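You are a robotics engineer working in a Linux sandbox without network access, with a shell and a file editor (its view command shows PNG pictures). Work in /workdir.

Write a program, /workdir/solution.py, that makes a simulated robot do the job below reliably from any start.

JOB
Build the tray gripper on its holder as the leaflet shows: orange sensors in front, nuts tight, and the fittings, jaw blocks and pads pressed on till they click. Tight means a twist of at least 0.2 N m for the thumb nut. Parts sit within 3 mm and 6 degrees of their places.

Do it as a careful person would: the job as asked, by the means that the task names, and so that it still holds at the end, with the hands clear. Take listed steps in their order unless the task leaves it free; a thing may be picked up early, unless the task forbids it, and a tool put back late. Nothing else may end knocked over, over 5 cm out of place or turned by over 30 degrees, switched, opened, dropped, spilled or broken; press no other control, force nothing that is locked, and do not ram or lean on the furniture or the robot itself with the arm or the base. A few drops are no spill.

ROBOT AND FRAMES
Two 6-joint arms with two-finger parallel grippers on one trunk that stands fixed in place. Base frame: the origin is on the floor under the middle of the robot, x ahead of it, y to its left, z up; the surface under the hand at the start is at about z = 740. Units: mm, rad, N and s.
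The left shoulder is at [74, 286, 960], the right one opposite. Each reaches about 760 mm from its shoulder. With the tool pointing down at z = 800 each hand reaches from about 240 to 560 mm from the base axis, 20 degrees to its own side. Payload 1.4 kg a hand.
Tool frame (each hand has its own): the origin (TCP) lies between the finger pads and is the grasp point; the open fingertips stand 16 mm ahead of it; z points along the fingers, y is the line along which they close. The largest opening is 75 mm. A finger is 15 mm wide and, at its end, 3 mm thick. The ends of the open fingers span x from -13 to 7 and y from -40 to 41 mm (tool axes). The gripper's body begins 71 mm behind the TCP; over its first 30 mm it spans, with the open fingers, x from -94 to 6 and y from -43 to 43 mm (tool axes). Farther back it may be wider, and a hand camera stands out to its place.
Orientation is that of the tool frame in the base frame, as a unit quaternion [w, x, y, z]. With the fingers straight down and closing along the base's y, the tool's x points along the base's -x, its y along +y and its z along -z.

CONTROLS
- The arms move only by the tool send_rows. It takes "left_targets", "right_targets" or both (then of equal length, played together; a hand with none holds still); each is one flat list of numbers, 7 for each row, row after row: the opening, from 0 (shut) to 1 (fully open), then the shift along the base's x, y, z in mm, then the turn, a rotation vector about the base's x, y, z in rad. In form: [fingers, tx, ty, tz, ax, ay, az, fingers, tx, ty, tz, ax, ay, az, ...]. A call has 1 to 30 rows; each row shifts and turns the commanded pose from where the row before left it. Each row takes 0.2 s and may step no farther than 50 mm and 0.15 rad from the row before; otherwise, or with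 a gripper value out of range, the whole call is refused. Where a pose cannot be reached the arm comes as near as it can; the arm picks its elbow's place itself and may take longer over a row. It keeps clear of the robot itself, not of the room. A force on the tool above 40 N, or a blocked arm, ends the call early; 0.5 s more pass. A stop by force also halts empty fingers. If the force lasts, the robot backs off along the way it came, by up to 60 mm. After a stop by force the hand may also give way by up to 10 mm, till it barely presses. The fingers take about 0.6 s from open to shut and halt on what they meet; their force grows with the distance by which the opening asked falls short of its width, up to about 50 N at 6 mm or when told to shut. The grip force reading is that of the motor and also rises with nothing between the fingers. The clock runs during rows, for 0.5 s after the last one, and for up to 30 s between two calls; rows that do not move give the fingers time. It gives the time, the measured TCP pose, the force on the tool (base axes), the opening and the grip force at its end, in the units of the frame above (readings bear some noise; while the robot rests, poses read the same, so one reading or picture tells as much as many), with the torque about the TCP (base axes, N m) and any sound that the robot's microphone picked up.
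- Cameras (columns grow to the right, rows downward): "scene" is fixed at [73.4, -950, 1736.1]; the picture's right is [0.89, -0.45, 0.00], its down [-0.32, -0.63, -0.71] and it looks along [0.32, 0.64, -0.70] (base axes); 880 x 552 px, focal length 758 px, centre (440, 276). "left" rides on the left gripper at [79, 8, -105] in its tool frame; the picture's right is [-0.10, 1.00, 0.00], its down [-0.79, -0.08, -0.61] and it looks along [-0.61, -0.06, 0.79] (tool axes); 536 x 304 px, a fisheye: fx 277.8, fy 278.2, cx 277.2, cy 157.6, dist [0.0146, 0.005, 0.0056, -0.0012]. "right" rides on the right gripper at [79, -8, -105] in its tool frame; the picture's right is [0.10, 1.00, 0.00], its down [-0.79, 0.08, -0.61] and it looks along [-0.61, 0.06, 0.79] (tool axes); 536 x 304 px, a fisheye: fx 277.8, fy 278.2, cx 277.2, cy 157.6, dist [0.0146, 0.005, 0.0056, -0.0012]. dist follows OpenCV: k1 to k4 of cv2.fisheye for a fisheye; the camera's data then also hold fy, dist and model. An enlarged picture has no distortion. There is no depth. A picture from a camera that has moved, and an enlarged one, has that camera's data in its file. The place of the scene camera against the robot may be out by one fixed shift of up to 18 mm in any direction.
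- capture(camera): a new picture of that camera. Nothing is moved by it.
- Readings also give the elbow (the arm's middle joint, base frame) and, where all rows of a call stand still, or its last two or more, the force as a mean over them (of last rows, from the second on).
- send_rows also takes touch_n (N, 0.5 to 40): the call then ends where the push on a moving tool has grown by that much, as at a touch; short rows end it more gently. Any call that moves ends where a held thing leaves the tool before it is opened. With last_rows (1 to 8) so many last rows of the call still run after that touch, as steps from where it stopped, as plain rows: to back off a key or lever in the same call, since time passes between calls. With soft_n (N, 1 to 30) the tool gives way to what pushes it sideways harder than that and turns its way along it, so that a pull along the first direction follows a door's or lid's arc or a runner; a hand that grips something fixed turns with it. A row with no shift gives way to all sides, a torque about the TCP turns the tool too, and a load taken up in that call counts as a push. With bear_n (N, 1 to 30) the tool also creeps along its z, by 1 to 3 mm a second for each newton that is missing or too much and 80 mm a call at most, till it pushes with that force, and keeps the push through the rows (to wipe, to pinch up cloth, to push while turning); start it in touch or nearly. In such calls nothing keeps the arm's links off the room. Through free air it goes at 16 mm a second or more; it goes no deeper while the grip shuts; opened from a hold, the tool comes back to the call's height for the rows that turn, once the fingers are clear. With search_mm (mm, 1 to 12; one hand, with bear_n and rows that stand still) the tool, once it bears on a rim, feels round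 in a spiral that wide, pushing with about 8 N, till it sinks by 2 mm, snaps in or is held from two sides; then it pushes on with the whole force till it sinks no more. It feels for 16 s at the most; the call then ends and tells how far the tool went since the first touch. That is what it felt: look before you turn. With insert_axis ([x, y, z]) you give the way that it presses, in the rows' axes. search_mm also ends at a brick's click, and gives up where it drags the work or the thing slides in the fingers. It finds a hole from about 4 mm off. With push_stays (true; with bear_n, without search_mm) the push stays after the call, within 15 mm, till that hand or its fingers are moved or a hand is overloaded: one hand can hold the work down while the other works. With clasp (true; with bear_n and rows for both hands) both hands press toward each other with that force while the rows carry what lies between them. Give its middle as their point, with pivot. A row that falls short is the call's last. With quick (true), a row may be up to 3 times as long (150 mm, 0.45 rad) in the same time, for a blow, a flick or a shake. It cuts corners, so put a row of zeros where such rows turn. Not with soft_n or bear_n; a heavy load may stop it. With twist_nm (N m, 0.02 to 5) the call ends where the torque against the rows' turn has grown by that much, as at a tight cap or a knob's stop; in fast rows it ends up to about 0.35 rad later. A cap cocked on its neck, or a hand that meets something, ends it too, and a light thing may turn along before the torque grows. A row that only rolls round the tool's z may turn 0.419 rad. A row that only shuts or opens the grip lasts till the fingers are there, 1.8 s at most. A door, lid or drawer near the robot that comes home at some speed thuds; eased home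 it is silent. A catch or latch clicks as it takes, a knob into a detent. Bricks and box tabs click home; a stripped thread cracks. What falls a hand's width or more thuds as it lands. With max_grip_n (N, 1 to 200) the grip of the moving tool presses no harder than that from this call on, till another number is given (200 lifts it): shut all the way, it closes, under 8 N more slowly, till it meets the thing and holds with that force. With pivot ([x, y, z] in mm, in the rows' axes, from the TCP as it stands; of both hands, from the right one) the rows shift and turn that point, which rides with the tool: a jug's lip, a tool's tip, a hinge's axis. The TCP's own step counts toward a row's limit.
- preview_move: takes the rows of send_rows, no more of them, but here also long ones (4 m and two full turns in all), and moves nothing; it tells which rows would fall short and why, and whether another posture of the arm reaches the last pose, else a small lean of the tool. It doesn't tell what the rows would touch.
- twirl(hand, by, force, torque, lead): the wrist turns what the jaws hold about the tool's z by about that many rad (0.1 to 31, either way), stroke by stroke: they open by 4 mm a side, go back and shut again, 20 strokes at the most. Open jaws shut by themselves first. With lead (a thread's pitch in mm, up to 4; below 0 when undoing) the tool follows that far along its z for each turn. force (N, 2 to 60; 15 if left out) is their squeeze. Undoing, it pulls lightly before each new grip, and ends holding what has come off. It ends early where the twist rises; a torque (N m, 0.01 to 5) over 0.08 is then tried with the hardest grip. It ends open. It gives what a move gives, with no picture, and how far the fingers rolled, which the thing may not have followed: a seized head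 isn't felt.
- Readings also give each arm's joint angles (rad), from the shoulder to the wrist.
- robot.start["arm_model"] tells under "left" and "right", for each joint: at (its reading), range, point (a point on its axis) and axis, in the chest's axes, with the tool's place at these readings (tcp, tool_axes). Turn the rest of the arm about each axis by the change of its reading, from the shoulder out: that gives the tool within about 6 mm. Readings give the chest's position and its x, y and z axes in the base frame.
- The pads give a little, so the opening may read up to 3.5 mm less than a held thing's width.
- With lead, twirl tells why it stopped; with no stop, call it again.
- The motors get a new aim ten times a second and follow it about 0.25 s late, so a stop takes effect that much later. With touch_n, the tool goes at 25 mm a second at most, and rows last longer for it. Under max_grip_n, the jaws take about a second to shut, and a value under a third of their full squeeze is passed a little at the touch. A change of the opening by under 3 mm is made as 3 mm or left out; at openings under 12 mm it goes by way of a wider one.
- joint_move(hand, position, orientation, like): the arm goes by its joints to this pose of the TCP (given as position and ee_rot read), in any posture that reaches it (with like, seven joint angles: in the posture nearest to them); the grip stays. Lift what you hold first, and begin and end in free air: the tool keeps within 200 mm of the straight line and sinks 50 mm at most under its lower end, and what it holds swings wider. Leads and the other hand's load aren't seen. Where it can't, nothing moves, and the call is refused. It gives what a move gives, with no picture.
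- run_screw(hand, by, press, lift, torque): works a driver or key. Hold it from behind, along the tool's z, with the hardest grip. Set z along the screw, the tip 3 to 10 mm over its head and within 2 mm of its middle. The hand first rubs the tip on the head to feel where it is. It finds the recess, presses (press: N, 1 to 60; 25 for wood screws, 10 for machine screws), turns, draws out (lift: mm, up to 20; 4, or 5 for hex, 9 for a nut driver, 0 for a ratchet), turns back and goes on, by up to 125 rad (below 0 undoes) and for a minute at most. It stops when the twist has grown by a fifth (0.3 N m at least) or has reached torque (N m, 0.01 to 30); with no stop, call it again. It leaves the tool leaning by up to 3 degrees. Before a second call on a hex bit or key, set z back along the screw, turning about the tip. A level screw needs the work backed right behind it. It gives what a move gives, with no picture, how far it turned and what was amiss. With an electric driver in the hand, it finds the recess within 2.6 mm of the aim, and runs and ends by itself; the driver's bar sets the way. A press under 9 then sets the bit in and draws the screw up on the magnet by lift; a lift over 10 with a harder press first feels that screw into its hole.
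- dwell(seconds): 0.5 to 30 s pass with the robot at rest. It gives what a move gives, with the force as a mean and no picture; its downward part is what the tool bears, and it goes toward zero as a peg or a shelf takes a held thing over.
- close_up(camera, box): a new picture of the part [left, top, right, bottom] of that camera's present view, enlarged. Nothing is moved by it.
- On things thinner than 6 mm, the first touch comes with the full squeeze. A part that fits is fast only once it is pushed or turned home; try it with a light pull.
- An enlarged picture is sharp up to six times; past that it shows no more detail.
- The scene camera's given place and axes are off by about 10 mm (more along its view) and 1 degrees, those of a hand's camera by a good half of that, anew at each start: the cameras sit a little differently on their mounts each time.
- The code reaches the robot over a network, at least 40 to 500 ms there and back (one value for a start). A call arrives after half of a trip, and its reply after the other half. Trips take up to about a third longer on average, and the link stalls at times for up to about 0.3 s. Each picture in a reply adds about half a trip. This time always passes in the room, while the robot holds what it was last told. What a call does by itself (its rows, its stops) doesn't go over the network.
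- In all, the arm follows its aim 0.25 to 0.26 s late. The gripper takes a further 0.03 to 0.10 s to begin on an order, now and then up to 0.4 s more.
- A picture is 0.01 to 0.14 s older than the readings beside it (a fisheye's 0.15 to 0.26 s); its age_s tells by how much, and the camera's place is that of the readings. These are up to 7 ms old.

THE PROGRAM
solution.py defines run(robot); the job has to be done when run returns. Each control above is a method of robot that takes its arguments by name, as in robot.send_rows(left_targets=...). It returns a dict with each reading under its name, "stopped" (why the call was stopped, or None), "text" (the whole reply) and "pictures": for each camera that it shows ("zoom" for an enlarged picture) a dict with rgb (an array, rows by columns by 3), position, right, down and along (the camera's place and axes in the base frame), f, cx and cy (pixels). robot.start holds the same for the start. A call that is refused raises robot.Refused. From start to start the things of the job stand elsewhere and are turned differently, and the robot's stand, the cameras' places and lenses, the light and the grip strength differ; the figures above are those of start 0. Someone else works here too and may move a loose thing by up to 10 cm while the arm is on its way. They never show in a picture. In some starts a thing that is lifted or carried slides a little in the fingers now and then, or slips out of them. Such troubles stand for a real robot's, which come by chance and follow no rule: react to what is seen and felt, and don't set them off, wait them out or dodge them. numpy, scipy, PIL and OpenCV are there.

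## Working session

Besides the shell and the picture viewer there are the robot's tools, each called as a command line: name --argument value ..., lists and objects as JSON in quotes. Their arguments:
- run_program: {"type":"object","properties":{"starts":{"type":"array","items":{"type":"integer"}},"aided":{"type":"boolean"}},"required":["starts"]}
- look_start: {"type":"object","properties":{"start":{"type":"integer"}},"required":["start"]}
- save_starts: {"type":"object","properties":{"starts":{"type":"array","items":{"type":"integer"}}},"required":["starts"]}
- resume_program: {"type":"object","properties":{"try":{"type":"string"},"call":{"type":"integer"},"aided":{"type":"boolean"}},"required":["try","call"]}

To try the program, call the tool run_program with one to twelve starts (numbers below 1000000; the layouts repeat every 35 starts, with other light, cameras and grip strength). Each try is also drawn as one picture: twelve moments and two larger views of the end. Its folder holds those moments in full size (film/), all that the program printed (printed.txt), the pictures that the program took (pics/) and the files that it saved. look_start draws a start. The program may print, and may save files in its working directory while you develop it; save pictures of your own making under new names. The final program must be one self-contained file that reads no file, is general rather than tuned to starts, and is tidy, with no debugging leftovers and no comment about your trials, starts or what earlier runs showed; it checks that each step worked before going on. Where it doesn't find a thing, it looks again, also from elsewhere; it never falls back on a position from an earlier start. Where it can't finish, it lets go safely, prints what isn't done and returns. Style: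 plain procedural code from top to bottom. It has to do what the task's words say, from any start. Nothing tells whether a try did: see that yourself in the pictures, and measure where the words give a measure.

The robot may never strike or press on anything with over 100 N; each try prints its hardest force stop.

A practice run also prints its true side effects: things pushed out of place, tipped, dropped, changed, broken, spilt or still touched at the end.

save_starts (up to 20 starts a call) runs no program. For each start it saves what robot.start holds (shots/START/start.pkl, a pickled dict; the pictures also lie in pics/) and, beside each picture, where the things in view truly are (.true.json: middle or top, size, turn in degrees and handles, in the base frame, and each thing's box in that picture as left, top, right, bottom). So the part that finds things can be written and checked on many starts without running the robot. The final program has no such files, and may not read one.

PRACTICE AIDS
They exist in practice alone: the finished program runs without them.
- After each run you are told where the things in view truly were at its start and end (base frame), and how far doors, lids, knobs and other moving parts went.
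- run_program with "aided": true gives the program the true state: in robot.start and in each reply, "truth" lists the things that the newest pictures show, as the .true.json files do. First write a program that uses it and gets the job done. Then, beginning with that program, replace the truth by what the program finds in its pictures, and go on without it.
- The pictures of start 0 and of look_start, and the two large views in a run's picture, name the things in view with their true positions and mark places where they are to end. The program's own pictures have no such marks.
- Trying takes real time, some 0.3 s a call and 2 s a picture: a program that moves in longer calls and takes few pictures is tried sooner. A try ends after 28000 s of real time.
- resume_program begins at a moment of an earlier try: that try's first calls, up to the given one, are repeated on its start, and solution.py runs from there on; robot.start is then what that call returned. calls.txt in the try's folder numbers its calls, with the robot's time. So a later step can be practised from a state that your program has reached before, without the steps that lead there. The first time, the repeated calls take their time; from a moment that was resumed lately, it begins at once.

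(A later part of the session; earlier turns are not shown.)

```bash
cd /workdir; cat src/80_work.py
```

```text
# ---------------------------------------------------------------------------------- taking and leaving parts

def still_there(pic, thing):
    """Takes in a close look at a part that is about to be gripped; looks for it anew if it is in view and not as thought."""
    doubts = [play(thing, (4, 4, 1), 4) if thing["on"] is None else play(thing, 1, 1.5)]
    doubts += [play(thing, 3, 10)] * (thing["last"] is not None)
    if observe(pic, thing, doubts, edges=.5 if thing["on"] else max(.6 - 2 * world["lenience"], .5)):
        return True
    if len(in_view(pic, SHAPES[thing["kind"]], relation(thing, pic["arm"]["camera"])[0], bodies(but=[thing]))[0]) < 20:
        return True
    thing["misses"] += 1
    if thing["on"] is None or thing["misses"] > 2:
        before = pose(thing)
        forget(thing)
        recognise(pic, [thing["kind"]])
        if not thing["known"]:
            find_fallen(pic, thing, [before])
    return False


def hold(arm, thing, leg):
    """Takes in that the fingers have shut on a part, which centres it and squares it to their faces."""
    attach(thing, arm, leg["spin"])
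    A = adjoint(leg["grip"])
    loosen(thing, A @ spread(np.zeros(3), (.25, 2, .25), (2.5, .6, 2.5)) @ A.T)
    B = adjoint(inverse(leg["grip"]))
    correct_relation(thing, arm, inverse(leg["grip"]), B.T @ np.diag([0, .15 ** -2, 0, (.3 * DEG) ** -2, 0, (.3 * DEG) ** -2]) @ B)
    arm.update(holds=thing, width=leg["width"])
    loosen(thing, play(thing, 8 * length(leg["skew"]), length(leg["skew"]) / 2 / DEG))


def back_off(arm):
    glide(arm, pose(arm) @ shift(-BACK_OFF * Z), rest=2)


def take(thing, leg):
    """Grips a part as planned and lifts it free. Tells whether the hand holds it."""
    arm, opening = leg["arm"], opening_for(leg["width"], leg["skew"])
    planned = pose(thing) @ leg["spin"] @ leg["grip"]
    if not travel(arm, planned @ shift(-BACK_OFF * Z), opening):
        return False
    pic = look_at(arm, np.vstack([corners_of(thing), pose(arm)[:3, 3]]), [thing])
    if not still_there(pic, thing) or thing["on"] is None and turn_over(pic, thing):
        return False
    tool = pose(thing) @ leg["spin"] @ leg["grip"]
    if length(tool[:3, 3] - planned[:3, 3]) > 2.5:
        if not np.isfinite(tool_costs(arm["name"], tool[None], opening, way_out_of(thing), bodies(but=[thing]), leg["slack"] + .5)[0]):
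            return False
        glide(arm, tool @ shift(-.8 * BACK_OFF * Z))
    if (glide(arm, tool @ shift(-2 * Z), 10)["stopped"]
            or not still_there(look_at(arm, np.vstack([corners_of(thing), pose(arm)[:3, 3]]), [thing]), thing)):
        back_off(arm)
        return False
    creep(arm, pose(thing) @ leg["spin"] @ leg["grip"], .8)
    if corners_of(thing)[:, 2].max() < TABLE + 9:
        push(arm, -5 * Z, 3, 1.5)
    way_out = way_out_of(thing)
    set_jaws(arm, 0)
    if not -4.5 < arm["gap"] - leg["width"] < 1.5 + 25 * length(leg["skew"]):
        set_jaws(arm, opening)
        back_off(arm)
        return False
    hold(arm, thing, leg)
    glide(arm, shift(way_out) @ pose(arm), 10, rest=0)
    check_load(arm, pose(arm)[:3, 3], arm)
    return arm["holds"] is thing


def let_go(arm, on=None):
    """Opens the fingers, and backs off the part that they held."""
    thing, arm["holds"] = arm["holds"], None
    attach(thing, on)
    set_jaws(arm, opening_for(arm["width"]))
    back_off(arm)


def nudge(thing):
    """Pushes a part that cannot be gripped to a better place, where it then has to be found. Tells whether there is a way to try."""
    choice, before = plan_nudge(thing, 1) or plan_nudge(thing, 2), middle(thing)
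    if choice is None:
        return False
    arm, tool, way, place = choice
    if travel(arm, shift(15 * Z) @ tool, 0) and still_there(look_at(arm, np.vstack([corners_of(thing), pose(arm)[:3, 3]]), [thing]), thing):
        tool = shift(middle(thing) - before) @ tool
        creep(arm, shift(4 * Z) @ tool, 1.)
        if corners_of(thing)[:, 2].max() < TABLE + 15 and push(arm, -14 * Z, 3, 2):
            send(arm, [shift(3 * Z) @ arm["read"]])
        else:
            creep(arm, tool, 1.)
        push(arm, way, 14, 5)
        glide(arm, shift(15 * Z - 4 * unit(way)) @ pose(arm))
        forget(thing)
        thing["last"] = place
    return True


def tool_for(arm, T):
    """The tool frames that bring the held part to T."""
    return T @ inverse(relation(arm["holds"], arm)[0])


def leaving_costs(arm, places, way_out):
    """What it costs to leave the held part, as it now sits in the fingers, at these frames."""
    return tool_costs(arm["name"], tool_for(arm, places), opening_for(arm["width"]), way_out, bodies(but=[arm["holds"]]), 1.7)


def slips(arm):
    """The covariances of a short slide of the held part between the fingers, and of a long one downward."""
    A, down = adjoint(inverse(relation(arm["holds"], arm)[0])), np.r_[pose(arm)[2, :3] * [1, 0, 1], 0, 0, 0]
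    short = spread(np.zeros(3), (2.5, .1, 2.5), (.3, 6, .3))
    return [A @ covariance @ A.T for covariance in (short, 2 * short + 100 * np.outer(down, down))]


def check_load(arm, points, viewer, trusted=False):
    """Lets an arm's camera look at the held part and at these points near it. Tells whether the part showed."""
    thing, eye = arm["holds"], pose(viewer["camera"])[:3, 3]
    if thing is None or viewer is not arm and hidden(eye, corners_of(thing), bodies([thing]) + [(hand_shape(arm["gap"]), pose(arm))]).mean() > .8:
        return False
    pic = look_at(viewer, np.vstack([corners_of(thing), corners_of(thing) - 10 * Z, points]), least=70 if viewer is arm else 45)
    loosen(thing, slips(arm)[0] / 150)
    return observe(pic, thing, [] if trusted else slips(arm))


def set_down(arm, target):
    """Sets the held part down on the table at that frame. Tells whether it did."""
    thing = arm["holds"]
    if not (travel(arm, tool_for(arm, shift(30 * Z) @ target)) or arm["holds"] and travel(arm, tool_for(arm, shift(20 * Z) @ target))):
        return False
    check_load(arm, target[:3, 3], arm)
    if arm["holds"] is None or not np.isfinite(leaving_costs(arm, target[None], 20 * Z)[0]):
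        return False
    glide(arm, tool_for(arm, shift(4 * Z) @ target), 10, rest=0)
    if arm["holds"]:
        push(arm, -9 * Z, 4, 2.5)
    if arm["holds"] is None:
        return False
    let_go(arm)
    put(thing, None, resting(thing["kind"], target, *middle(thing)[:2]), np.eye(6))
    put(thing, None, pose(thing), play(thing, (2, 2, .3), (.3, .3, 2)))
    return True


def put_away(arm):
    """Sets the held part down wherever it can; if need be in any attitude, and from a little above. A plate goes back
    into its stand if it can. Tells whether the hand is empty."""
    thing = arm["holds"]
    for _, slot in KIT["stand"] if thing["kind"] == "plate" else ():
        step = {"kind": "plate", "under": "stand", "on": things("stand")[0], "seat": slot}
        if arm["holds"] and all(t is thing or length((pose(t) - seat_of(step))[:3, 3]) > 20 for t in things("plate")):
            install(arm, step)
    if arm["holds"] is None:
        return True
    kind, spots = thing["kind"], free_spots(thing)
    ways = LAYOVERS[kind] + [(rest, 12) for rest in KINDS[kind]["rests"]]
    ways += [(about(Y, tilt * DEG) @ relation(thing, arm)[0], 20) for tilt in (175, 155)]
    places = np.array([resting(kind, about(Z, yaw * DEG) @ rest, *spot) for rest, _ in ways for spot in spots for yaw in range(0, 360, 30)])
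    spins = spins_of(kind)[::2 if KINDS[kind]["sides"] > 2 else 1]
    prices = np.repeat([price for _, price in ways], len(places) // len(ways) * len(spins)) + 0.
    places = (places[:, None] @ spins).reshape(-1, 4, 4)
    for height in (0, 0, 0, 6, 6, 14):
        costs = leaving_costs(arm, shift(height * Z) @ places, 30 * Z) + prices
        best = costs.argmin()
        if np.isfinite(costs[best]) and set_down(arm, shift(height * Z) @ places[best]) or arm["holds"] is None:
            break
        prices += 4 * (length(places[:, :2, 3] - places[best, :2, 3]) < 60)
    return arm["holds"] is None


# ---------------------------------------------------------------------------------- putting parts in

def mouth_of(step):
    """Points round the place at which a part enters its seat."""
    return apply(seat_of(step), np.array([[-12, -12, 0], [12, 12, 0]]) + KINDS[step["kind"]]["travel"] * Z)


def allow_for_lean(step):
    """A plate is loose in its slot, so it may have tilted since it was last seen."""
    if step["under"] == "plate":
        loosen(step["on"], spread(np.zeros(3), 0, (1.2, 0, 0)))


def look_at_mouth(arm, step):
    """Lets both cameras look at the part that an arm holds and at its seat. Tells whether the part showed."""
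    points = mouth_of(step)
    if step["under"] == "plate":
        points = np.vstack([points, apply(seat_of(step), [[-32, 0, -35], [32, 0, -35]])])
    allow_for_lean(step)
    seen = check_load(arm, points, arm)
    return check_load(arm, points, other_arm(arm), seen and SHAPES[step["kind"]]["radius"] < 35) or seen


def height_over(step, thing):
    """How far a part still has to go into its seat."""
    return (inverse(seat_of(step)) @ pose(thing))[2, 3]


def in_line(step, thing, within=5.):
    """Whether a part is on its seat's axis, to within so many mm and degrees."""
    T = inverse(seat_of(step)) @ pose(thing)
    return length(T[:2, 3]) < within and T[2, 2] > np.cos(1.3 * within * DEG)


def clicked(step):
    return step["kind"] in CLICKING and world["clicks"] > step["clicks"]


def can_leave(arm, step, spin, beyond=12.):
    """Whether the hand has room to put the part in as it now holds it, from that far before the seat."""
    return arm["holds"] is not None and np.isfinite(leaving_costs(arm, (seat_of(step) @ spin)[None], way_to(step, beyond))[0])


def bring(arm, step):
    """Takes the held part before its seat and looks at both. Gives the spin that it is to go in with, or None."""
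    spins = spins_of(step["kind"], True)
    for _ in range(2):
        if arm["holds"] is None:
            return None
        turned = angle_between(pose(arm["holds"]), seat_of(step) @ spins)
        costs = leaving_costs(arm, seat_of(step) @ spins, way_to(step)) + .3 * turned
        if not np.isfinite(costs.min()):
            return None
        spin = spins[costs.argmin()]
        heights = (44, 37, 26, 19)[2 * (step["kind"] != "plate"):]
        beyond = next((b for b in heights if can_leave(arm, step, spin, b)), 12)
        if not travel(arm, tool_for(arm, shift(way_to(step, beyond)) @ seat_of(step) @ spin)):
            return None
        if look_at_mouth(arm, step) and can_leave(arm, step, spin):
            return spin
    return None


def aim(arm, step, spin):
    """Sets the held part close before the mouth of its seat, and takes its bearings there. Tells whether it got there."""
    thing, depth = arm["holds"], KINDS[step["kind"]]["travel"]
    for _ in range(3):
        height = height_over(step, thing)
        if height < depth + 1.5:
            glide(arm, shift(way_to(step, 3.5 - height)) @ pose(arm))
        else:
            if not in_line(step, thing, 2.5):
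                glide(arm, tool_for(arm, seat_of(step) @ shift(max(height + 2, depth + 6) * Z) @ spin))
            if arm["holds"]:
                glide(arm, tool_for(arm, shift(way_to(step, 3.5)) @ seat_of(step) @ spin), touch_n=8)
        look_at_mouth(arm, step)
        if not can_leave(arm, step, spin):
            return False
        if height_over(step, thing) < depth + 8 and in_line(step, thing):
            return True
    return False


def push_in(arm, step, force):
    """Pushes the held part along its seat's axis. Gives how far it still has to go."""
    thing = arm["holds"]
    if thing is None:
        return np.inf
    push(arm, -seat_of(step)[:3, 2] * (height_over(step, thing) + 4 + 1.2 * force), force, 3 if force < 10 else 4.5)
    shake(arm, 0, force / 20)
    return height_over(step, thing)


def lean_in(arm, step, force, ahead=0., wiggle=0.):
    """Presses the held part along its seat's axis. Gives how far it still has to go."""
    if arm["holds"]:
        lean(arm, -force * seat_of(step)[:3, 2], pose(arm["holds"])[:3, 3], ahead, wiggle)
    return height_over(step, arm["holds"]) if arm["holds"] else np.inf


def find_mouth(arm, step, spin):
    """Tries the held part at the mouth of its seat and then round it, with a new look each time, till it goes in.
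    Tells whether it is in the mouth or on its rim."""
    depth, around = KINDS[step["kind"]]["travel"], about(Z, (np.arange(3) + world["random"].random()) * 2 * np.pi / 3)[:, :3, 0]
    for aside in [0 * X, 0 * X, *(around * ((2.4, 1.2, 0) if step["kind"] == "pad" else 1.7))]:
        if arm["holds"] is None or not aim(arm, step, spin):
            return False
        creep(arm, tool_for(arm, seat_of(step) @ shift(aside + (depth + 2) * Z) @ spin), .6, relation(arm["holds"], arm)[0][:3, 3])
        sunk = depth - lean_in(arm, step, 6, 4, 4)
        if sunk > 3.2 or sunk > 1.2 and depth - lean_in(arm, step, 6, 2, 3) > 3.8:
            break
    return arm["holds"] is not None


def slide_in(arm, step):
    """Slides the held part into its seat as far as it goes lightly, and eases it where it sticks. Tells whether it got there."""
    thing, deep_enough, stalls = arm["holds"], KINDS[step["kind"]].get("resists", 0) + 1.8, 0
    height = push_in(arm, step, 6)
    while arm["holds"] and height > deep_enough and stalls < 3 and in_line(step, thing, 7) and not clicked(step):
        if stalls == 1:
            send(arm, rest=2, bear_n=9, search_mm=8, insert_axis=(-seat_of(step)[:3, 2]).tolist())
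        else:
            lean_in(arm, step, 10 + 2 * stalls, wiggle=3)
        before, height = height, push_in(arm, step, 6)
        if height > max(before - 2, deep_enough):
            look_at_mouth(arm, step)
            height, stalls = height_over(step, thing), stalls + 1
    return arm["holds"] is not None and (height <= deep_enough and in_line(step, thing, 7) or clicked(step))


def look_at_seat(arm, thing, step, views=0, edges=.5):
    """Looks at a part that is on its seat. With views, it uses both cameras, and if need be so many more places.
    Tells whether the part showed."""
    doubts = [spread(np.zeros(3), (.8, .8, high), 3) for high in (4, KINDS[step["kind"]]["travel"] / 2)]
    doubts, been, seen = [without_spin(step["kind"], doubt) for doubt in doubts], [pose(arm["camera"])[:3, 3]], False
    allow_for_lean(step)
    for i in range(2 + views):
        if viewer := (arm, other_arm(arm))[i] if i < 2 else go_and_see(corners_of(thing), been, [thing]):
            pic = look_at(viewer, corners_of(thing), [thing], 45 if viewer["parked"] or i else 70)
            seen |= observe(pic, thing, doubts[:1 + (i > 1)], edges=edges)
        if seen and (i or not views):
            break
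    return seen and height_over(step, thing) > -3


def find_on_seat(arm, thing, step, spin=np.eye(4), edges=.5):
    """Looks how a part that was let go sits on its seat, and forgets its place if it is not there. Tells whether it is."""
    depth = np.clip(height_over(step, thing), 0, KINDS[step["kind"]].get("thread", 0))
    sigma = spread(np.zeros(3), (.25, .25, .5), KINDS[step["kind"]].get("play", (1, 1, .6)))
    put(thing, step["on"], step["seat"] @ shift(depth * Z) @ spin, without_spin(step["kind"], sigma))
    if not (look_at_seat(arm, thing, step, 3, edges) or clicked(step)):
        forget(thing)
    elif step["kind"] != "nut":
        attach(thing, step["on"], inverse(spin))
    return thing["known"]


def nut_strokes(thing, step):
    """The best arm to turn a nut with, and the tool's frames in the seat's from the start to the end of a stroke."""
    grips, costs = grips_of("nut"), station_costs(thing, seat_of(step), 8 * Z, True)
    totals = np.cumsum([np.roll(costs, k, axis=-1) for k in range(14)], axis=0)
    counts = np.arange(14)[:, None, None, None]
    costs = totals / (counts + 1) + grips["costs"][:, None] + 35 / (counts + 1e-3)
    count, hand, grip, first = np.unravel_index(costs[2:].argmin(), costs[2:].shape)
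    if not np.isfinite(costs[2:].min()):
        return None, None
    angles = (first - np.linspace(0, count + 2, 2 * count + 5)) * 15 * DEG
    return world[HANDS[hand]], about(Z, angles) @ grips["frames"][grip]


def nut_readings(arm, step, tools, height):
    return [reading_for(arm, seat_of(step) @ shift(height * Z) @ T) for T in tools]


def run_down(arm, step, tools, height, press):
    """Turns a nut down by quick strokes, by up to two turns and not all the way."""
    gain = (len(tools) - 1) * 7.5 / 360 * PITCH
    tools = tools[np.linspace(0, len(tools) - 1, (len(tools) + 1) // 3 + 1).round().astype(int)]
    for _ in range(int(np.clip(height - .4, gain, 2.2 * PITCH) / gain + 1e-6)):
        turning = [arm["read"]] + nut_readings(arm, step, tools[1:], height - press)
        height -= gain
        back = nut_readings(arm, step, tools[-2::-1], height)
        if send(arm, turning + turning[-1:] * 2 + back, shut=range(len(turning) + 1), quick=True)["stopped"]:
            set_jaws(arm, 75 * arm["opening"])
            break


def twist_home(arm, step, tools, height):
    """Turns a nut on by slow strokes. Tells whether it resisted twice in a row."""
    opening, stops = arm["opening"] * 75, 0
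    for _ in range(int(100 / len(tools)) + 2):
        set_jaws(arm, 0)
        stopped = send(arm, nut_readings(arm, step, tools[1::1], height), twist_nm=.3 + .1 * (stops > 0))["stopped"]
        stops = stops + 1 if stopped and "torque" in stopped else 0
        set_jaws(arm, opening)
        here = np.argmin([miss(arm, seat_of(step) @ T)[1] for T in tools])
        height = max(height - here * 7.5 / 360 * PITCH, 0)
        send(arm, nut_readings(arm, step, [*tools[here:0:-2], tools[0]], height), quick=True)
        if stops == 2:
            return True
    return False


def tighten(thing, step):
    """Screws down a nut that is on its stud. Tells whether it is tight."""
    arm, tools = nut_strokes(thing, step)
    if arm is None or not travel(arm, seat_of(step) @ shift(height_over(step, thing) * Z) @ tools[0] @ shift(-BACK_OFF * Z), 39):
        return False
    before, tight = np.inf, False
    for _ in range(10):
        loosen(thing, spread(np.zeros(3), (.1, .1, 1), (.2, .2, 15)))
        if not look_at_seat(arm, thing, step):
            break
        height = height_over(step, thing)
        if tight and height < .7:
            back_off(arm)
            return True
        creep(arm, seat_of(step) @ shift(height * Z) @ tools[0], 1.5)
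        if miss(arm, seat_of(step) @ shift(height * Z) @ tools[0])[0] > 4:
            break
        if height > 1:
            run_down(arm, step, tools, height, 2 * (height > 4 and not .3 < before - height < 4))
        tight, before = height <= 1 and twist_home(arm, step, tools, height), height
    back_off(arm)
    return False


def press_on_top(thing, step, forces):
    """Presses on a part that is on its seat with the shut fingertips, ever harder till it clicks."""
    axis, top = seat_of(step)[:3, 2], SHAPES[step["kind"]]["high"][2]
    tools = fingertip_frames((top + 4) * Z)
    costs = np.array([tool_costs(hand, pose(thing) @ tools, 0., 12 * axis, bodies(but=[thing]), 1) + 6 * (1 + tools[:, 2, 2]) for hand in HANDS])
    hand, best = np.unravel_index(costs.argmin(), costs.shape)
    arm = world[HANDS[hand]]
    if not np.isfinite(costs.min()) or not travel(arm, shift(12 * axis) @ pose(thing) @ tools[best], 0):
        return
    observe(look_at(arm, corners_of(thing), [thing]), thing)
    creep(arm, pose(thing) @ tools[best], 1.)
    push(arm, -(height_over(step, thing) + 12) * axis, 5)
    for force in forces:
        if not clicked(step):
            lean(arm, -force * axis, apply(pose(thing), top * Z))
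    glide(arm, shift(25 * axis) @ pose(thing) @ tools[best], rest=2)
    find_on_seat(arm, thing, step)


def straighten(pad, step):
    """Pinches a pad that is on its plate, where it should be, till the plate stands upright in its slot."""
    arm, grip = step["grip"]
    for _ in range(3):
        upright, opening = pose(things("holder")[0]) @ step["place"], opening_for(arm["width"]) + 6
        if abs((inverse(upright) @ pose(pad))[1, 3]) < 1.4 or not travel(arm, upright @ grip @ shift(-BACK_OFF * Z), opening):
            return
        if not glide(arm, upright @ grip @ shift(-2 * Z), touch_n=8)["stopped"]:
            observe(look_at(arm, corners_of(pad), [pad]), pad)
            look_at(other_arm(arm), np.vstack([corners_of(pad), corners_of(step["on"])]))
            aside = (inverse(pose(things("holder")[0]) @ step["place"]) @ pose(pad))[1, 3]
            creep(arm, shift(-aside * upright[:3, 1]) @ pose(pad) @ grip, .4)
            set_jaws(arm, 0)
            set_jaws(arm, opening)
        back_off(arm)
        look_at_seat(arm, pad, step, 1)


def install(arm, step):
    """Puts the held part into its seat and lets go. Tells whether it is there."""
    thing, tip, step["clicks"] = arm["holds"], relation(arm["holds"], arm)[0][:3, 3], world["clicks"]
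    for _ in range(3):
        spin = bring(arm, step)
        if spin is None:
            break
        step["grip"] = arm, spin @ inverse(relation(thing, arm)[0])
        if find_mouth(arm, step, spin) and slide_in(arm, step):
            for force in PRESSES if step["kind"] in CLICKING else ():
                if not clicked(step):
                    lean_in(arm, step, force)
            if arm["holds"]:
                let_go(arm, step["on"])
                return find_on_seat(arm, thing, step, spin)
        if arm["holds"]:
            glide(arm, shift(way_to(step, max(14 - height_over(step, thing), 5 - KINDS[step["kind"]]["travel"]))) @ pose(arm), 8)
    if arm["holds"] or length(apply(pose(arm), tip) - mouth_of(step).mean(0)) > 20 + KINDS[step["kind"]]["travel"]:
        return False
    set_jaws(arm, opening_for(arm["width"]))
    back_off(arm)
    put(thing, step["on"], step["seat"] @ shift(KINDS[step["kind"]].get("thread", 0) * Z), np.eye(6))
    return find_on_seat(arm, thing, step, edges=.65)


def make_fast(thing, step):
    """Tightens a nut, or presses on a part that is not yet home. Tells whether all is well with the part."""
    if step["kind"] == "nut":
        return tighten(thing, step) or thing["known"] and tighten(thing, step)
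    for tries in range(3):
        if clicked(step) if step["kind"] in CLICKING else thing["known"] and height_over(step, thing) < 2.1:
            return True
        if tries < 2 and thing["known"] and height_over(step, thing) < KINDS[step["kind"]]["travel"] - 2:
            press_on_top(thing, step, PRESSES[1:] if step["kind"] in CLICKING else PRESSES[:1])
    return False
```

```bash
cd /workdir; cat src/90_run.py src/25_parts.py; cat dev/tl.py
```

```text
# ---------------------------------------------------------------------------------- the job

def begin(robot):
    """Sets up the estimate from the first readings and pictures."""
    world.clear()
    world.update(robot=robot, x=np.zeros(0), P=np.zeros((0, 0)), random=np.random.default_rng(0), pictures=0, clicks=0, thuds=0,
                 grips={}, lenience=0., green=np.zeros(len(TABLE_GRID)),
                 unseen=np.where((np.abs(TABLE_GRID[:, 1]) < 520) & (TABLE_GRID[:, 0] < 740), 1, .1))
    world.update({hand: new_arm(hand) for hand in HANDS})
    note(robot.start)
    for hand in HANDS:
        arm, data = world[hand], robot.start["pictures"][hand]
        arm.update(camera=new_thing("camera"), lens=lens_of(data))
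        put(arm["camera"], arm, inverse(arm["read"]) @ camera_frame(data), spread(np.zeros(3), (4, 4, 8), .65))
    world["things"] = [new_thing(kind) for kind in FIXTURES + tuple(step[0] for step in STEPS)]
    world["steps"] = [{"kind": kind, "place": place, "under": under, "part": None} for kind, place, under in STEPS]
    for hand in HANDS:
        pic = read_picture(world[hand], robot.start["pictures"][hand])
        observe_fingers(pic)
        take_bearings(pic)
        recognise(pic, FIXTURES)
        note_table(pic)


def take_a_leg(step, thing, leg):
    """Takes a part to its seat, or a leg of its way there. Tells whether that went as planned."""
    if not take(thing, leg):
        return False
    if not leg["final"]:
        return set_down(leg["arm"], leg["target"])
    if install(leg["arm"], step) and make_fast(thing, step):
        step["part"], thing["done"] = thing, True
        if step["kind"] == "pad" and thing["known"] and "grip" in step:
            straighten(thing, step)
    return thing["done"]


def fit_part(step):
    """Brings a part to its seat, and tries again in other ways after a mishap. Tells whether it sits there."""
    kind, grips = step["kind"], grips_of(step["kind"])
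    shunned, mishaps, world["lenience"] = np.zeros((2, len(grips["frames"]))), 0, 0.
    for _ in range(24):
        seek([kind], 20)
        choice = next_leg(step, shunned)
        loose = [t for t in candidates(kind) if t["on"] is None]
        if choice is None and not loose:
            return False
        if choice is None or mishaps >= 3 and choice[0]["on"] is None:
            mishaps = 0
            if not nudge(choice[0] if choice else loose[0]):
                forget(choice[0] if choice else loose[0])
            continue
        thing, leg = choice
        worked = take_a_leg(step, thing, leg)
        if step["part"] or leg["arm"]["holds"] and not put_away(leg["arm"]):
            break
        if not worked:
            mishaps += leg["slack"] > 0
            world["lenience"] = min(world["lenience"] + .015, .1)
            shunned[HANDS.index(leg["arm"]["name"])] += 1.5 * (grips["frames"][:, :3, 2] @ leg["grip"][:3, 2] > .97)
    return step["part"] is not None


def review():
    """Looks whether the parts that sit loosely are still home. The step of one that is not has to be done again."""
    for step in world["steps"]:
        thing, arm = step["part"], world["left" if step["place"][1, 3] > 0 else "right"]
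        if thing and step["kind"] in ("buffer", "sensor", "pin"):
            if not arm["parked"]:
                travel(arm, None)
            if not (look_at_seat(arm, thing, step, 3) and make_fast(thing, step)):
                forget(thing)
                step["part"], thing["done"] = None, False


def build():
    """Goes through the leaflet's steps for as long as they succeed. Reviews the work after a thud, and at the end."""
    survey()
    for _ in range(len(STEPS) + 6 if len(things("holder", *KIT)) > len(KIT) else 0):
        step, thuds = next((s for s in world["steps"] if s["part"] is None), None), world["thuds"]
        if step is None:
            return
        below = [s for s in world["steps"] if s["kind"] == step["under"]]
        under = min(below, key=lambda s: length(s["place"][:3, 3] - step["place"][:3, 3]), default=None)
        step["on"] = under["part"] if under else things("holder")[0]
        step["seat"] = inverse(under["place"]) @ step["place"] if under else step["place"]
        if not fit_part(step):
            return
        if world["thuds"] > thuds or all(s["part"] for s in world["steps"]):
            review()


def empty_hands():
    for hand in HANDS:
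        if world[hand]["holds"]:
            put_away(world[hand])


def finish():
    """Puts down whatever is still held, takes the hands clear and says what is not done."""
    empty_hands()
    for arm in (world[hand] for hand in HANDS):
        if not arm["parked"] and not travel(arm, None):
            back_off(arm)
    undone = [step["kind"] for step in world["steps"] if step["part"] is None]
    print("Not in place: " + ", ".join(undone) if undone else "The tray gripper is built.")


def run(robot):
    begin(robot)
    for _ in range(3):
        try:
            empty_hands()
            build()
            break
        except (robot.Refused, ValueError, RuntimeError) as trouble:
            print("Interrupted:", trouble)
    finish()


# ---------------------------------------------------------------------------------- parts
# Every part goes in along its own -z. Per kind: how it can rest on the table, the colour that
# gives it away, its mass in kg, how many equal sides it has about z, how far it slides home,
# and where it is pinched: (point, closing axis, width, half sizes of the pinched face, cost).

def tipped(*degrees):
    return [about(Y, angle * DEG) for angle in degrees]


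def rolled(*degrees):
    return [about(X, angle * DEG) for angle in degrees]


def level_pin(centre, side):
    """The frame of a lock pin whose knob starts at centre and points to that side."""
    return shift(centre) @ about(X, -side * np.pi / 2) @ shift(-25 * Z)


def end_to_end(size, half):
    return (0, 0, size / 2), Z, size, (half, half, 0), 6


ROUND = 24
KINDS = {
    "holder": dict(rests=tipped(0), colour=YELLOW),
    "rack": dict(rests=tipped(0), colour=ORANGE),
    "block": dict(rests=tipped(0), colour=RED),
    "leaflet": dict(rests=tipped(0), colour=LIGHT),
    "stand": dict(rests=tipped(0), colour=LIGHT),
    "head": dict(rests=tipped(0, 90, -90, 180) + rolled(90), colour=LIGHT, mass=.7, sides=1, travel=45.5,
                 pinches=[((0, y, 20), X, 52, (0, 40, 11), abs(y) / 12) for y in (0, -45, 45)]
                 + [((0, y, 16), Z, 32, (24, 14, 0), 3) for y in (-52, 52)]),
    "adapter": dict(rests=tipped(0), colour=DARK, mass=.15, sides=1, travel=55.5,
                    pinches=[((0, y, 6), X, 52, (0, 25, 4), abs(y) / 20) for y in (0, -30, 30)]
                    + [((0, y, 4), X, 52, (0, 8, 4), 4) for y in (0, -46, 46)] + [((0, y, 5), Z, 10, (20, 7, 0), 6) for y in (-47, 47)]),
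    "jaw": dict(rests=rolled(0, 90) + tipped(90), colour=BLUE, mass=.15, sides=2, travel=9, resists=4,
                pinches=[((x, 0, z), Y, 24, (14, 0, 12), abs(x) / 15) for x, z in ((0, 20), (-44, 16), (44, 16))]
                + [((x, 0, 16), Z, 32, (12, 11, 0), 1 + abs(x) / 15) for x in (0, -46, 46)]),
    "nut": dict(rests=tipped(0, 180, 90, 46), colour=YELLOW, mass=.03, sides=12, travel=13.5, resists=6, thread=6, play=(1, 1, 8),
                pinches=[((0, 0, 10), Y, 25.1, (3, 0, 5), 0), end_to_end(15, 7)]),
    "pad": dict(rests=rolled(0, 90) + tipped(90), colour=LIGHT, mass=.02, sides=2, travel=10, resists=4,
                pinches=[((x, 0, 11), Y, 16, (12, 0, 7), abs(x) / 10) for x in (0, -24, 24)]
                + [((x, 0, 9.4), Z, 18.6, (12, 7, 0), 2) for x in (0, -24, 24)]),
    "buffer": dict(rests=tipped(0, 90, 75, 180), colour=DARK, mass=.01, sides=ROUND, travel=13,
                   pinches=[((0, 0, 22.5), Y, 16, (0, 0, 7), 0), ((0, 0, 6), Y, 8, (0, 0, 5), 8), end_to_end(33, 2.5)]),
    "sensor": dict(rests=tipped(92, 76, 0, 180), colour=ORANGE, mass=.02, sides=ROUND, travel=13,
                   pinches=[((0, 0, z), Y, 13, (0, 0, 9), (z - 29) / 30) for z in (29, 37)]
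                   + [((0, 0, 6), Y, 8, (0, 0, 5), 8), end_to_end(47.3, 2.5)]),
    "fitting": dict(rests=tipped(90, 75, 0, 180), colour=BLUE, mass=.02, sides=ROUND, travel=12, resists=5,
                    pinches=[((0, 0, 28), Y, 14.9, (0, 0, 5.5), 0), ((0, 0, 6), Y, 8, (0, 0, 4.5), 8), end_to_end(34.3, 2.5)]),
    "pin": dict(rests=tipped(90, 80, 180), colour=RED, mass=.01, sides=ROUND, travel=25,
                pinches=[((0, 0, 33), Y, 14, (0, 0, 6.5), 0), ((0, 0, 12), Y, 5, (0, 0, 9), 8), end_to_end(41, 1.5)]),
    "plate": dict(rests=rolled(90), colour=LIGHT, mass=.07, sides=2, travel=20, play=(1.6, .5, .4),
                  pinches=[((x, 0, 97), Y, 4, (14, 0, 11), abs(x) / 20) for x in (0, -18, 18)]
                  + [((x, 0, z), Y, 4, (3, 0, 12), 6) for x in (-27.6, 27.6) for z in (14, 55)] + [((0, 0, 13), Y, 4, (14, 0, 11), 6)]
                  + [((0, 0, z), X, 64, (0, 2, 20), 2) for z in (25, 60, 88)]
                  + [((x, 0, z), X, width, (0, 2, 12), 3 + abs(x) / 8) for x, width in ((0, 9.9), (-27.6, 8.8), (27.6, 8.8)) for z in (50, 66)]),
    "dowel": dict(rests=tipped(0, 90), colour=GREY, mass=.01, sides=ROUND, travel=12,
                  pinches=[((0, 0, 24), Y, 8, (0, 0, 5.5), 0), end_to_end(30.6, 2.5)]),
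}

# How a part may be set down on its way, and what the risk of that costs.
LAYOVERS = {kind: list(zip(rests, prices)) for kind, rests, prices in (
    ("head", tipped(0, 90, -90) + rolled(90), (0, 3, 3, 6)), ("adapter", tipped(0), (0,)),
    ("jaw", rolled(0, 90) + tipped(90), (0, 0, 3)), ("pad", rolled(0, 90) + tipped(90), (0, 0, 5)),
    ("nut", tipped(0, 90, 102), (0, 6, 8)), ("plate", rolled(90), (6,)), ("dowel", tipped(0, 90), (1, 6)),
    ("buffer", tipped(0, 90, 110), (1, 4, 9)), ("sensor", tipped(92), (3,)),
    ("fitting", tipped(90, 110), (3, 9)), ("pin", tipped(90, 110), (2, 9)))}

# What the fixtures hold at first, in their own frames.
KIT = {
    "rack": [(kind, shift((x, y, z))) for kind, y, z in (("sensor", -24, 5), ("fitting", 24, 6)) for x in (-24, 24)],
    "stand": [("plate", shift((0, y, 4))) for y in (-22, 22)],
    "block": [("pin", level_pin((0, 30.8 * side, 23.7), side)) for side in (-1, 1)],
}
FIXTURES = ("holder", "rack", "block", "leaflet", "stand")
FILLED = {kind: shape(SHAPES[kind], *(moved(SHAPES[part], T) for part, T in KIT[kind])) for kind in KIT}

# The leaflet's steps: each part with its seat in the holder's frame (x to the back, y to the left),
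# and the kind of thing that it sits on.
STEPS = (
    [("dowel", shift((15, y, 28)), "holder") for y in (-13, 13)]
    + [("adapter", shift((0, 0, 40)), "holder"), ("head", shift((0, 0, 50)), "holder")]
    + [("nut", shift((0, y, 82)), "holder") for y in (-42, 42)]
    + [("fitting", shift((-6, y, 70)), "head") for y in (-14, 14)]
    + [("jaw", shift((0, y, 82)), "head") for y in (-75, 75)]
    + [("buffer", shift((47, y, 101)), "jaw") for y in (-75, 75)]
    + [("sensor", shift((-47, y, 101)), "jaw") for y in (-75, 75)]
    + [("plate", shift((0, y, 94)), "jaw") for y in (-75, 75)]
    + [("pin", level_pin((0, 87 * side, 104), side), "jaw") for side in (-1, 1)]
    + [("pad", shift((0, y, 194)), "plate") for y in (-75, 75)])

CLICKING = ("fitting", "jaw", "pad")
PRESSES = (15, 21, 27, 33)  # the forces by which they are pressed on, one after the other
PITCH = 1.  # of the studs' thread

# Half turns after which a part looks much the same.
FLIPS = {"head": (Z,), "adapter": (X, Y, Z), "jaw": (X,), "pad": (X,), "plate": (X,)}


def half_turn(kind, axis):
    return shift(SHAPES[kind]["middle"]) @ about(axis, np.pi) @ shift(-SHAPES[kind]["middle"])


def resting(kind, R, x=0., y=0.):
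    """The frame of a thing that lies on the table, turned by R, with its middle over x, y."""
    body = SHAPES[kind]
    middle = R[:3, :3] @ (body["middle"] * (kind not in FIXTURES))
    lowest = 0 if kind in FIXTURES else (body["corners"] @ R[2, :3]).min()
    return frame(R[:3, :3], (x - middle[0], y - middle[1], TABLE - lowest))


# planner on the true layouts: python3 tl.py "[starts]" seed [path] [all]; seed>0: loose parts keep their places but get random yaws and are shifted up to 60 mm
from tp import *
import tp,json
NAMES={'adapter plate':'adapter','gripper head':'head','dowel pin':'dowel','finger plate':'plate','lock pin':'pin','tray sensor':'sensor','rubber buffer':'buffer','thumb nut':'nut','air fitting':'fitting','jaw block':'jaw','finger pad':'pad'}
def truth(s):
    T={}
    for c in('scene','left','right'):
        for t in json.load(open(f'/workdir/shots/{s}/pics/000_{c}.true.json'))['things']: T[(NAMES[t['name']],tuple(t['centre']))]=t
    return T
def layout(s,seed):
    w=pickle.load(open('/workdir/surv/3.pkl','rb'));world.clear();world.update(w,grips={},lenience=0.,steps=[]);T=truth(s);rnd=np.random.default_rng(seed*100+s)
    fixup()
    for h in HANDS: world['x'][world[h]['at']]=ARM_MEAN[6:];world['x'][world[h]['mount']]=ARM_MEAN[:6]
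    first=np.array(min(c for k,c in T if k=='sensor'));H=things('holder')[0];move=shift(np.r_[first[:2]+(130,304),TABLE])@inverse(pose(H))
    for t in world['things']:
        t.setdefault('last',None);t.setdefault('misses',0)
        if t['kind'] in FIXTURES: put(t,None,resting(t['kind'],move@pose(t),*(move@pose(t))[:2,3]),np.eye(6)*1e-6)
        elif t['on'] is None: t['known']=False
    world['green']=1.*(TABLE_GRID[:,0]>pose(H)[0,3]-225)
    for (k,c),d in T.items():
        t=next((t for t in world['things'] if t['kind']==k and not t['known']),None)
        if t is None: continue
        R=about(Z,(d['yaw']+90)*DEG)@(about(X,np.pi/2) if d['tilt']>60 else np.eye(4))
        if k=='jaw' or k=='pad': R=about(Z,np.pi*0)@R
        put(t,None,resting(k,R,*c[:2]),np.eye(6)*1e-6)
    for t in world['things']:
        if t['kind'] in FIXTURES or t['on'] is not None or (seed==0 and t['known']): continue
        k=t['kind'];U0=pose(t) if t['known'] else pose(things(k)[0]);m=apply(U0,SHAPES[k]['middle']);far=60 if t['known'] else 130
        for _ in range(300):
            a=rnd.uniform(0,6.3);p=m+rnd.uniform(0,far)*np.r_[np.cos(a),np.sin(a),0];U=resting(k,about(Z,rnd.uniform(0,6.3))@U0,*p[:2])
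            pts=apply(U,np.vstack([SHAPES[k]['edges'][:,:3],SHAPES[k]['patches'][:,:3]]))
            if pose(H)[0,3]-200<p[0]<725 and min(length((p-BASE[h])[:2]) for h in HANDS)<665 and min(distance_to(b,apply(inverse(F),pts)).min() for b,F in bodies([t]))>20: put(t,None,U,np.eye(6)*1e-6);break
    for h in HANDS: world[h]['read']=skeleton(h,PARKED[h])[0]
tp.layout=layout
if __name__=='__main__':
    if sys.argv[1]=='far':
        for s in range(20):
            o=[]
            for (k,c),d in truth(s).items():
                r=min((length((np.array(c)-BASE[h])[:2]),h) for h in HANDS);v=(np.array(c)-BASE[r[1]])[:2]
                if r[0]>570 and k not in('plate','pin'): o.append(f"{k} r{r[0]:.0f} a{(d['yaw']+(90 if k in('jaw','pad') else 0)-np.degrees(np.arctan2(v[1],v[0]))+90)%180-90:.0f}{' side' if d['tilt']>60 else ''}")
            print(s,len(truth(s)),np.array(min(c for k,c in truth(s) if k=='sensor'))[:2]+(130,304),o)
    else:
        for s in eval(sys.argv[1]): go(s,int(sys.argv[2]))
```

```bash
cd /workdir; cat dev/tp.py; cat dev/t9.py; cat dev/ed.py; cat dev/hook.py
```

```text
# offline test of the planner: python3 tp.py "[surveyed starts]" seed [path] ; seed>0 moves loose things at random
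import sys
from off import *
def layout(s,seed):
    w=pickle.load(open(f'/workdir/surv/{s}.pkl','rb'));world.clear();world.update(w,grips={},odds=np.ones(len(TABLE_GRID)));fixup();rnd=np.random.default_rng(seed*100+s);world.update(lenience=0.,green=1.*(TABLE_GRID[:,0]>pose(things('holder')[0])[0,3]-225))
    for t in world['things']:
        t.setdefault('last',None);t.setdefault('misses',0)
        if t['kind'] in FIXTURES or t['on'] is not None or (seed==0 and t['known']): continue
        k=t['kind'];T=pose(t) if t['known'] else pose(things(k)[0]);m=apply(T,SHAPES[k]['middle'])
        for _ in range(200):
            a=rnd.uniform(0,6.3);p=m+rnd.uniform(30,100)*np.r_[np.cos(a),np.sin(a),0];U=resting(k,about(Z,rnd.uniform(0,6.3))@T,*p[:2])
            pts=apply(U,np.vstack([SHAPES[k]['edges'][:,:3],SHAPES[k]['patches'][:,:3]]))
            if 230<p[0]<700 and min(length((p-BASE[h])[:2]) for h in HANDS)<660 and min(distance_to(b,apply(inverse(F),pts)).min() for b,F in bodies([t]))>20: put(t,None,U,np.eye(6)*1e-6);break
    for h in HANDS: world[h]['read']=skeleton(h,PARKED[h])[0]
def tdesc(T): return f"t{np.degrees(np.arccos(np.clip(-T[2,2],-1,1)))*(1 if T[2,0]<=0.01 else -1):.0f}s{np.degrees(np.arcsin(np.clip(abs(T[2,1]),0,1))):.0f}"
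def go(s,seed):
    layout(s,seed);t0=time.time();H=things('holder')[0];out=[];legs=0
    for kind,seat,_ in STEPS:
        step={'kind':kind,'on':H,'seat':seat};goal=seat_of(step);txt='';odd=False
        for n in range(8):
            t1=time.time();c=next_leg(step,0)
            if c is None:
                import tq
                t=[t for t in things(kind) if not t['done']][0];odd=True;r=tq.nudge_test(t)
                if r: txt+=r;continue
                txt+=f' NONE {desc(pose(t))}';break
            t,p=c;legs+=1;arm=p['arm'];A=pose(t)@p['spin']@p['grip'];B=p['target']@p['grip']
            txt+=f" {arm['name'][0]}[{p['cost']:.0f} w{p['width']:.0f} {tdesc(A)}>{tdesc(B)}"+(f" sl{p['slack']} sk{p['skew'][0]/DEG:.0f},{p['skew'][1]/DEG:.0f} {time.time()-t1:.0f}s" if p['slack'] else '')+']';odd|=p['slack']>0 or n>1
            if 'path' in sys.argv:
                t1=time.time()
                if find_path(arm,A@shift(-BACK_OFF*Z),opening_for(p['width'],p['skew'])) is None: txt+='NOPATH1';odd=True
                arm['read']=reading_for(arm,shift(way_out_of(t))@A);put(t,arm,inverse(p['grip']),np.eye(6)*1e-6);arm['holds']=t
                if find_path(arm,shift(way_to(step) if p['final'] else 30*Z)@B,p['width']) is None: txt+='NOPATH2';odd=True
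                arm['holds']=None;arm['read']=reading_for(arm,B@shift(-BACK_OFF*Z));put(t,None,p['target'],np.eye(6)*1e-6)
                if find_path(arm,pose(arm)*0+skeleton(arm['name'],PARKED[arm['name']])[0],opening_for(p['width'])) is None: txt+='NOPATH3';odd=True
                arm['read']=skeleton(arm['name'],PARKED[arm['name']])[0]
                if time.time()-t1>6: txt+=f'slow{time.time()-t1:.0f}';odd=True
            put(t,None,p['target'],np.eye(6)*1e-6)
            if p['final']: break
        put(t,H,seat,np.eye(6)*1e-6);t['done']=True
        if odd or 'all' in sys.argv: out.append(kind+txt)
    print(s,seed,pose(H)[:2,3].round(),f'{time.time()-t0:.0f}s legs {legs}:',' | '.join(out),flush=True)
if __name__=='__main__':
    for s in eval(sys.argv[1]): go(s,int(sys.argv[2]))
import sys;a=sys.argv[1];sys.argv=['x']
from tl import *
import sol
def level(t):
    for i,(slack,sizes) in enumerate(BOLDNESS):
        skews = np.unique([(a * lean, b * yaw) for lean, yaw in sizes for a in (-1, 1) for b in (-1, 1)], axis=0) * DEG
        c=[np.isfinite(station_costs(t,pose(t),30*Z,False,slack,s)).sum() for s in skews]
        if sum(c): return i,int(sum(c))
    return 9,0
for s in eval(a):
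  for seed in (0,1):
    layout(s,seed);H=things('holder')[0];now={};out=[]
    for n,(kind,seat,_) in enumerate(STEPS):
        if n==3: now={id(t):level(t) for t in loose_things() if t['kind']!='head'}
        P=[t for t in things(kind) if not t['done']];lv=[level(t) if id(t) in now else (0,0) for t in P];i=int(np.argmin([l[0] for l in lv]));t=P[i]
        if lv[i][0]>0: out.append(f"{kind}{(middle(t)-pose(H)[:3,3])[:2].round().astype(int)} {now[id(t)]}>{lv[i]}")
        put(t,H,seat,np.eye(6)*1e-6);t['done']=True
    print(s,seed,pose(H)[:2,3].round(),' | '.join(out),flush=True)
def sub(f,a,b):
    f='/workdir/src/'+f if '/' not in f else f
    s=open(f).read();assert s.count(a)==1,(f,s.count(a),a);open(f,'w').write(s.replace(a,b))
def func(f,name,new):
    "replace a top-level function"
    import re
    f='/workdir/src/'+f if '/' not in f else f
    s=open(f).read();m=re.search(r'^def '+name+r'\(.*?(?=^\S|\Z)',s,re.S|re.M);assert m,name
    m=re.search(r'^def '+name+r'\([^\n]*\n(?:(?:[ \t][^\n]*)?\n)*',s,re.M)
    open(f,'w').write(s[:m.start()]+(new.strip('\n')+'\n\n\n' if new.strip() else '')+s[m.end():])
# ---- dev hook
import os,pickle,time,json,traceback,sys
NAMES={'adapter plate':'adapter','gripper head':'head','dowel pin':'dowel','finger plate':'plate','lock pin':'pin','tray sensor':'sensor','rubber buffer':'buffer','thumb nut':'nut','air fitting':'fitting','jaw block':'jaw','finger pad':'pad'}
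np.set_printoptions(precision=2,suppress=True,linewidth=200)
D=dict(calls=0,t0=time.time(),pic=None,key=None,truth={},clock=0,depth=0,n=0)
_log=open('log.txt','w',buffering=1)
def L(*a): print(f"{time.time()-D['t0']:6.1f} c{D['calls']}"+' '*(1+D['depth']),*a,file=_log)
def _key(r): return 'k%.1f_%d_%d'%(r['clock'],sum(r['left_position'])*10,sum(r['right_position'])*10)
def _nearest(r):
    import glob
    fs=sorted(glob.glob('/workdir/snaps/k*.pkl'),key=os.path.getmtime)[::-1];best=None
    for f in fs:
        c,a,b=map(float,os.path.basename(f)[1:-4].split('_'))
        if abs(a-sum(r['left_position'])*10)<60 and abs(b-sum(r['right_position'])*10)<60:
            w=pickle.load(open(f,'rb'));d=sum(length(w[h]['read'][:3,3]-r[h+'_position']) for h in HANDS)+abs(c-r['clock'])/100
            if best is None or d<best[0]: best=(d,f,w)
    L('RESUME',best[:2]);return best[2]
def overlay(pic,rgb):
    im=cv2.convertScaleAbs(np.asarray(rgb)[...,::-1].copy(),alpha=1.25)
    for t in things()+[pic['arm']]:
        body=pic['hand'] if t['kind']=='hand' else SHAPES[t['kind']]
        C=relation(t,pic['arm']['camera'])[0]
        if not inside(pic,project(pic,apply(C,body['edges'][::3,:3]))).any(): continue
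        p,d,_=in_view(pic,body,C,bodies(but=[t]))
        col=(0,0,255) if t.get('seen')==pic['no'] else (0,255,255)
        for a in project(pic,apply(C,p)): cv2.circle(im,tuple(int(v) for v in a*16),14,col,-1,cv2.LINE_AA,4)
    return im
def flush():
    if D['pic'] is not None:
        pic,rgb,n=D['pic'];D['pic']=None;os.makedirs('ov',exist_ok=True)
        cv2.imwrite('ov/%03d.jpg'%n,overlay(pic,rgb),[1,88])
def desc(T): return f"{T[:3,3].round(1)} yaw{np.arctan2(T[1,0],T[0,0])/DEG:.1f} tilt{np.arccos(np.clip(T[2,2],-1,1))/DEG:.1f}"
class Rob:
    def __init__(s,r): s.r=r;s.start=r.start;s.Refused=r.Refused
    def __getattr__(s,name):
        def f(**k):
            flush();r=D['via'](s.r,name,k) if 'via' in D else getattr(s.r,name)(**k);D['calls']+=1
            if 'pictures' in r and r['pictures']: D['shown']=r.get('truth')
            for t in r.get('truth') or []: D['truth'].setdefault(NAMES.get(t['name'],t['name']),{})[tuple(t.get('centre',()))]=t
            D['last']=r
            if 'clock' in r:
                D['key']=_key(r);D['keycall']=D['calls'];D['clock']=r['clock']
                h=k.get('hand') or ('left' if 'left_targets' in k else 'right');rows=np.reshape(k.get(h+'_targets',np.zeros(7)),(-1,7))
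                opt={a:(np.round(b,2).tolist() if isinstance(b,list) else b) for a,b in k.items() if 'targets' not in a}
                known=('left','right','clock','chest','stopped','text','pictures','truth')
                extra={a:b for a,b in r.items() if not a.startswith(known)}
                L(name[:5],h[0],f"n{len(rows)} o{rows[0,0]*75:.0f}",rows[:,1:4].sum(0).round(1),opt or '','->',f"t{r['clock']:.1f}",r[h+'_position'],'F',r[h+'_force'],'T',r[h+'_torque'],'gap',r[h+'_finger_gap'],r[h+'_gripper_force'],(r['stopped'] or '').replace('; the commanded pose is now the measured one',' [reset]').replace("the force on the tool changed by as much as was asked; the commanded pose now lies on the row's line, as far along as the tool got",'TOUCH').replace('stopped in ','').replace(' (right hand)','').replace(' (left hand)',''),extra or '')
                tx=[l for l in r['text'].split('\n') if l.strip() and not l.startswith(('left','right','clock','chest','stopped'))]
                tx+=[l for l in r['text'].split('\n') if 'since the first' in l and l not in tx]
                if tx: L('   TEXT',' | '.join(tx)[:700])
            elif 'heard' in r['text']: L('   TEXT',r['text'][:300])
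            return r
        return f
_rp=read_picture
def read_picture(arm,data):
    flush();pic=_rp(arm,data);D['n']+=1;D['pic']=(pic,data['rgb'],D['n']);pic['no']=world['pictures'];L('PIC',D['n'],arm['name'][0],'fish' if 'dist' in pic else 'zoom f%.0f'%pic['f'][0])
    if os.path.exists('/workdir/dev/KEEP'):
        os.makedirs('st',exist_ok=True);pickle.dump((_state(),arm['name'],{**{k:v for k,v in data.items() if k!='rgb'},'truth':D.get('shown')},cv2.imencode('.png',np.asarray(data['rgb']))[1]),open('st/%03d.pkl'%D['n'],'wb'))
    return pic
_tf=try_fit
def try_fit(pic,thing,*extra):
    f=_tf(pic,thing,*extra)
    if f:
        C=relation(thing,pic['arm']['camera'])[0];m=SHAPES[thing['kind']]['middle'];d=pose(pic['arm']['camera'])[:3,:3]@(apply(f['C'],m)-apply(C,m))
        L('   fit',thing['kind'],('wide' if extra[0]==thing['at'] else 'wobble') if extra else '',f"n{f['count']} e{f['edges']:.2f} c{f['colours']:.2f} s{f['surprise']:.1f} r{f['reach']:.0f}",d.round(1),f"{length(turn_vector(C[:3,:3].T@f['C'][:3,:3]))/DEG:.1f}deg")
    return f
def _state():
    w={k:v for k,v in world.items() if k not in('robot','grips')};w['P']=w['P'].copy();return w
def _short(a):
    if isinstance(a,dict): return a.get('name') or a.get('kind') or ('leg' if 'grip' in a else 'pic')
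    if isinstance(a,np.ndarray): return desc(a) if a.shape==(4,4) else a.round(2) if a.size<7 else 'arr'
    return round(a,2) if isinstance(a,float) else a if isinstance(a,(int,str,bool,type(None),np.bool_)) else type(a).__name__
def trace(name,snap=False,after=None):
    g=globals()
    if name not in g: return
    f=g[name]
    def w(*a,**k):
        if snap and D['key']:
            os.makedirs('/workdir/snaps',exist_ok=True);pickle.dump(_state(),open(f"/workdir/snaps/{D['key']}.pkl",'wb'));L('SNAP call',D['keycall'])
        L('>',name,*[_short(x) for x in a]);D['depth']+=1
        try: r=f(*a,**k)
        finally: D['depth']-=1
        L('<',name,_short(r),after(r,*a) if after else '');return r
    g[name]=w
trace('settle',after=lambda r,p,t,f:f"{desc(pose(t))} mid {middle(t).round(1)} n{f['count']} e{f['edges']:.2f} c{f['colours']:.2f} sc{f['scale']:.2f}")
for _n in('survey','travel','take','set_down','install','tighten','twist_home','put_away','slide_in','find_mouth','bring','press_on_top','check_load','go_and_see','make_fast','nudge','straighten','inspect_for'): trace(_n)
trace('find_fallen',after=lambda r,p,t,s:f"{desc(pose(t))} mid {middle(t).round(1)} on {t['on'] and t['on']['kind']}" if r else '')
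trace('push_in',after=lambda r,arm,step,f:desc(inverse(seat_of(step))@pose(arm['holds'])) if arm['holds'] else '')
trace('lean_in',after=lambda r,arm,step,*f:desc(inverse(seat_of(step))@pose(arm['holds'])) if arm['holds'] else '')
trace('find_on_seat',after=lambda r,arm,t,step,*a:desc(inverse(seat_of(step))@pose(t)))
trace('forget')
trace('look_at_seat',after=lambda r,arm,t,step,*d:desc(inverse(seat_of(step))@pose(t)))
trace('fit_part',True)
def tdesc(T): return f"t{np.degrees(np.arccos(np.clip(-T[2,2],-1,1)))*(1 if T[2,0]<=0.01 else -1):.0f}s{np.degrees(np.arcsin(np.clip(abs(T[2,1]),0,1))):.0f}"
def _leg(t,r): return f"{middle(t).round()} cost{r['cost']:.1f} {r['arm']['name']} w{r['width']} sl{r['slack']} sk{r['skew'][0]/DEG:.0f},{r['skew'][1]/DEG:.0f} {tdesc(pose(t)@r['spin']@r['grip'])}>{tdesc(r['target']@r['grip'])} "+('final' if r['final'] else desc(r['target']))
trace('next_leg',after=lambda r,*a:_leg(*r) if r else '')
def report():
    for t in things():
        tr=D['truth'].get(t['kind']);m=middle(t)
        if tr:
            c=min(tr,key=lambda c:length(m-c));L('TRUTH',t['kind'],desc(pose(t)),'err',(m-c).round(1),'true',c,tr[c].get('yaw'),tr[c].get('tilt'))
        else: L('EST',t['kind'],desc(pose(t)))
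    L('missing',missing());print('missing',missing())
def main(): build();finish()
def run(robot):
    rob=Rob(robot)
    try:
        if robot.start.get('clock',0)>0:
            world.clear();world.update(_nearest(robot.start),robot=rob,grips={});note(robot.start);D['key']=_key(robot.start);D['keycall']=0
        else: begin(rob)
        main()
    except Exception: L(traceback.format_exc());print(traceback.format_exc()[-900:])
    flush();report();print('real %.0f s, clock %.0f, calls %d, pics %d'%(time.time()-D['t0'],D['clock'],D['calls'],D['n']))
```

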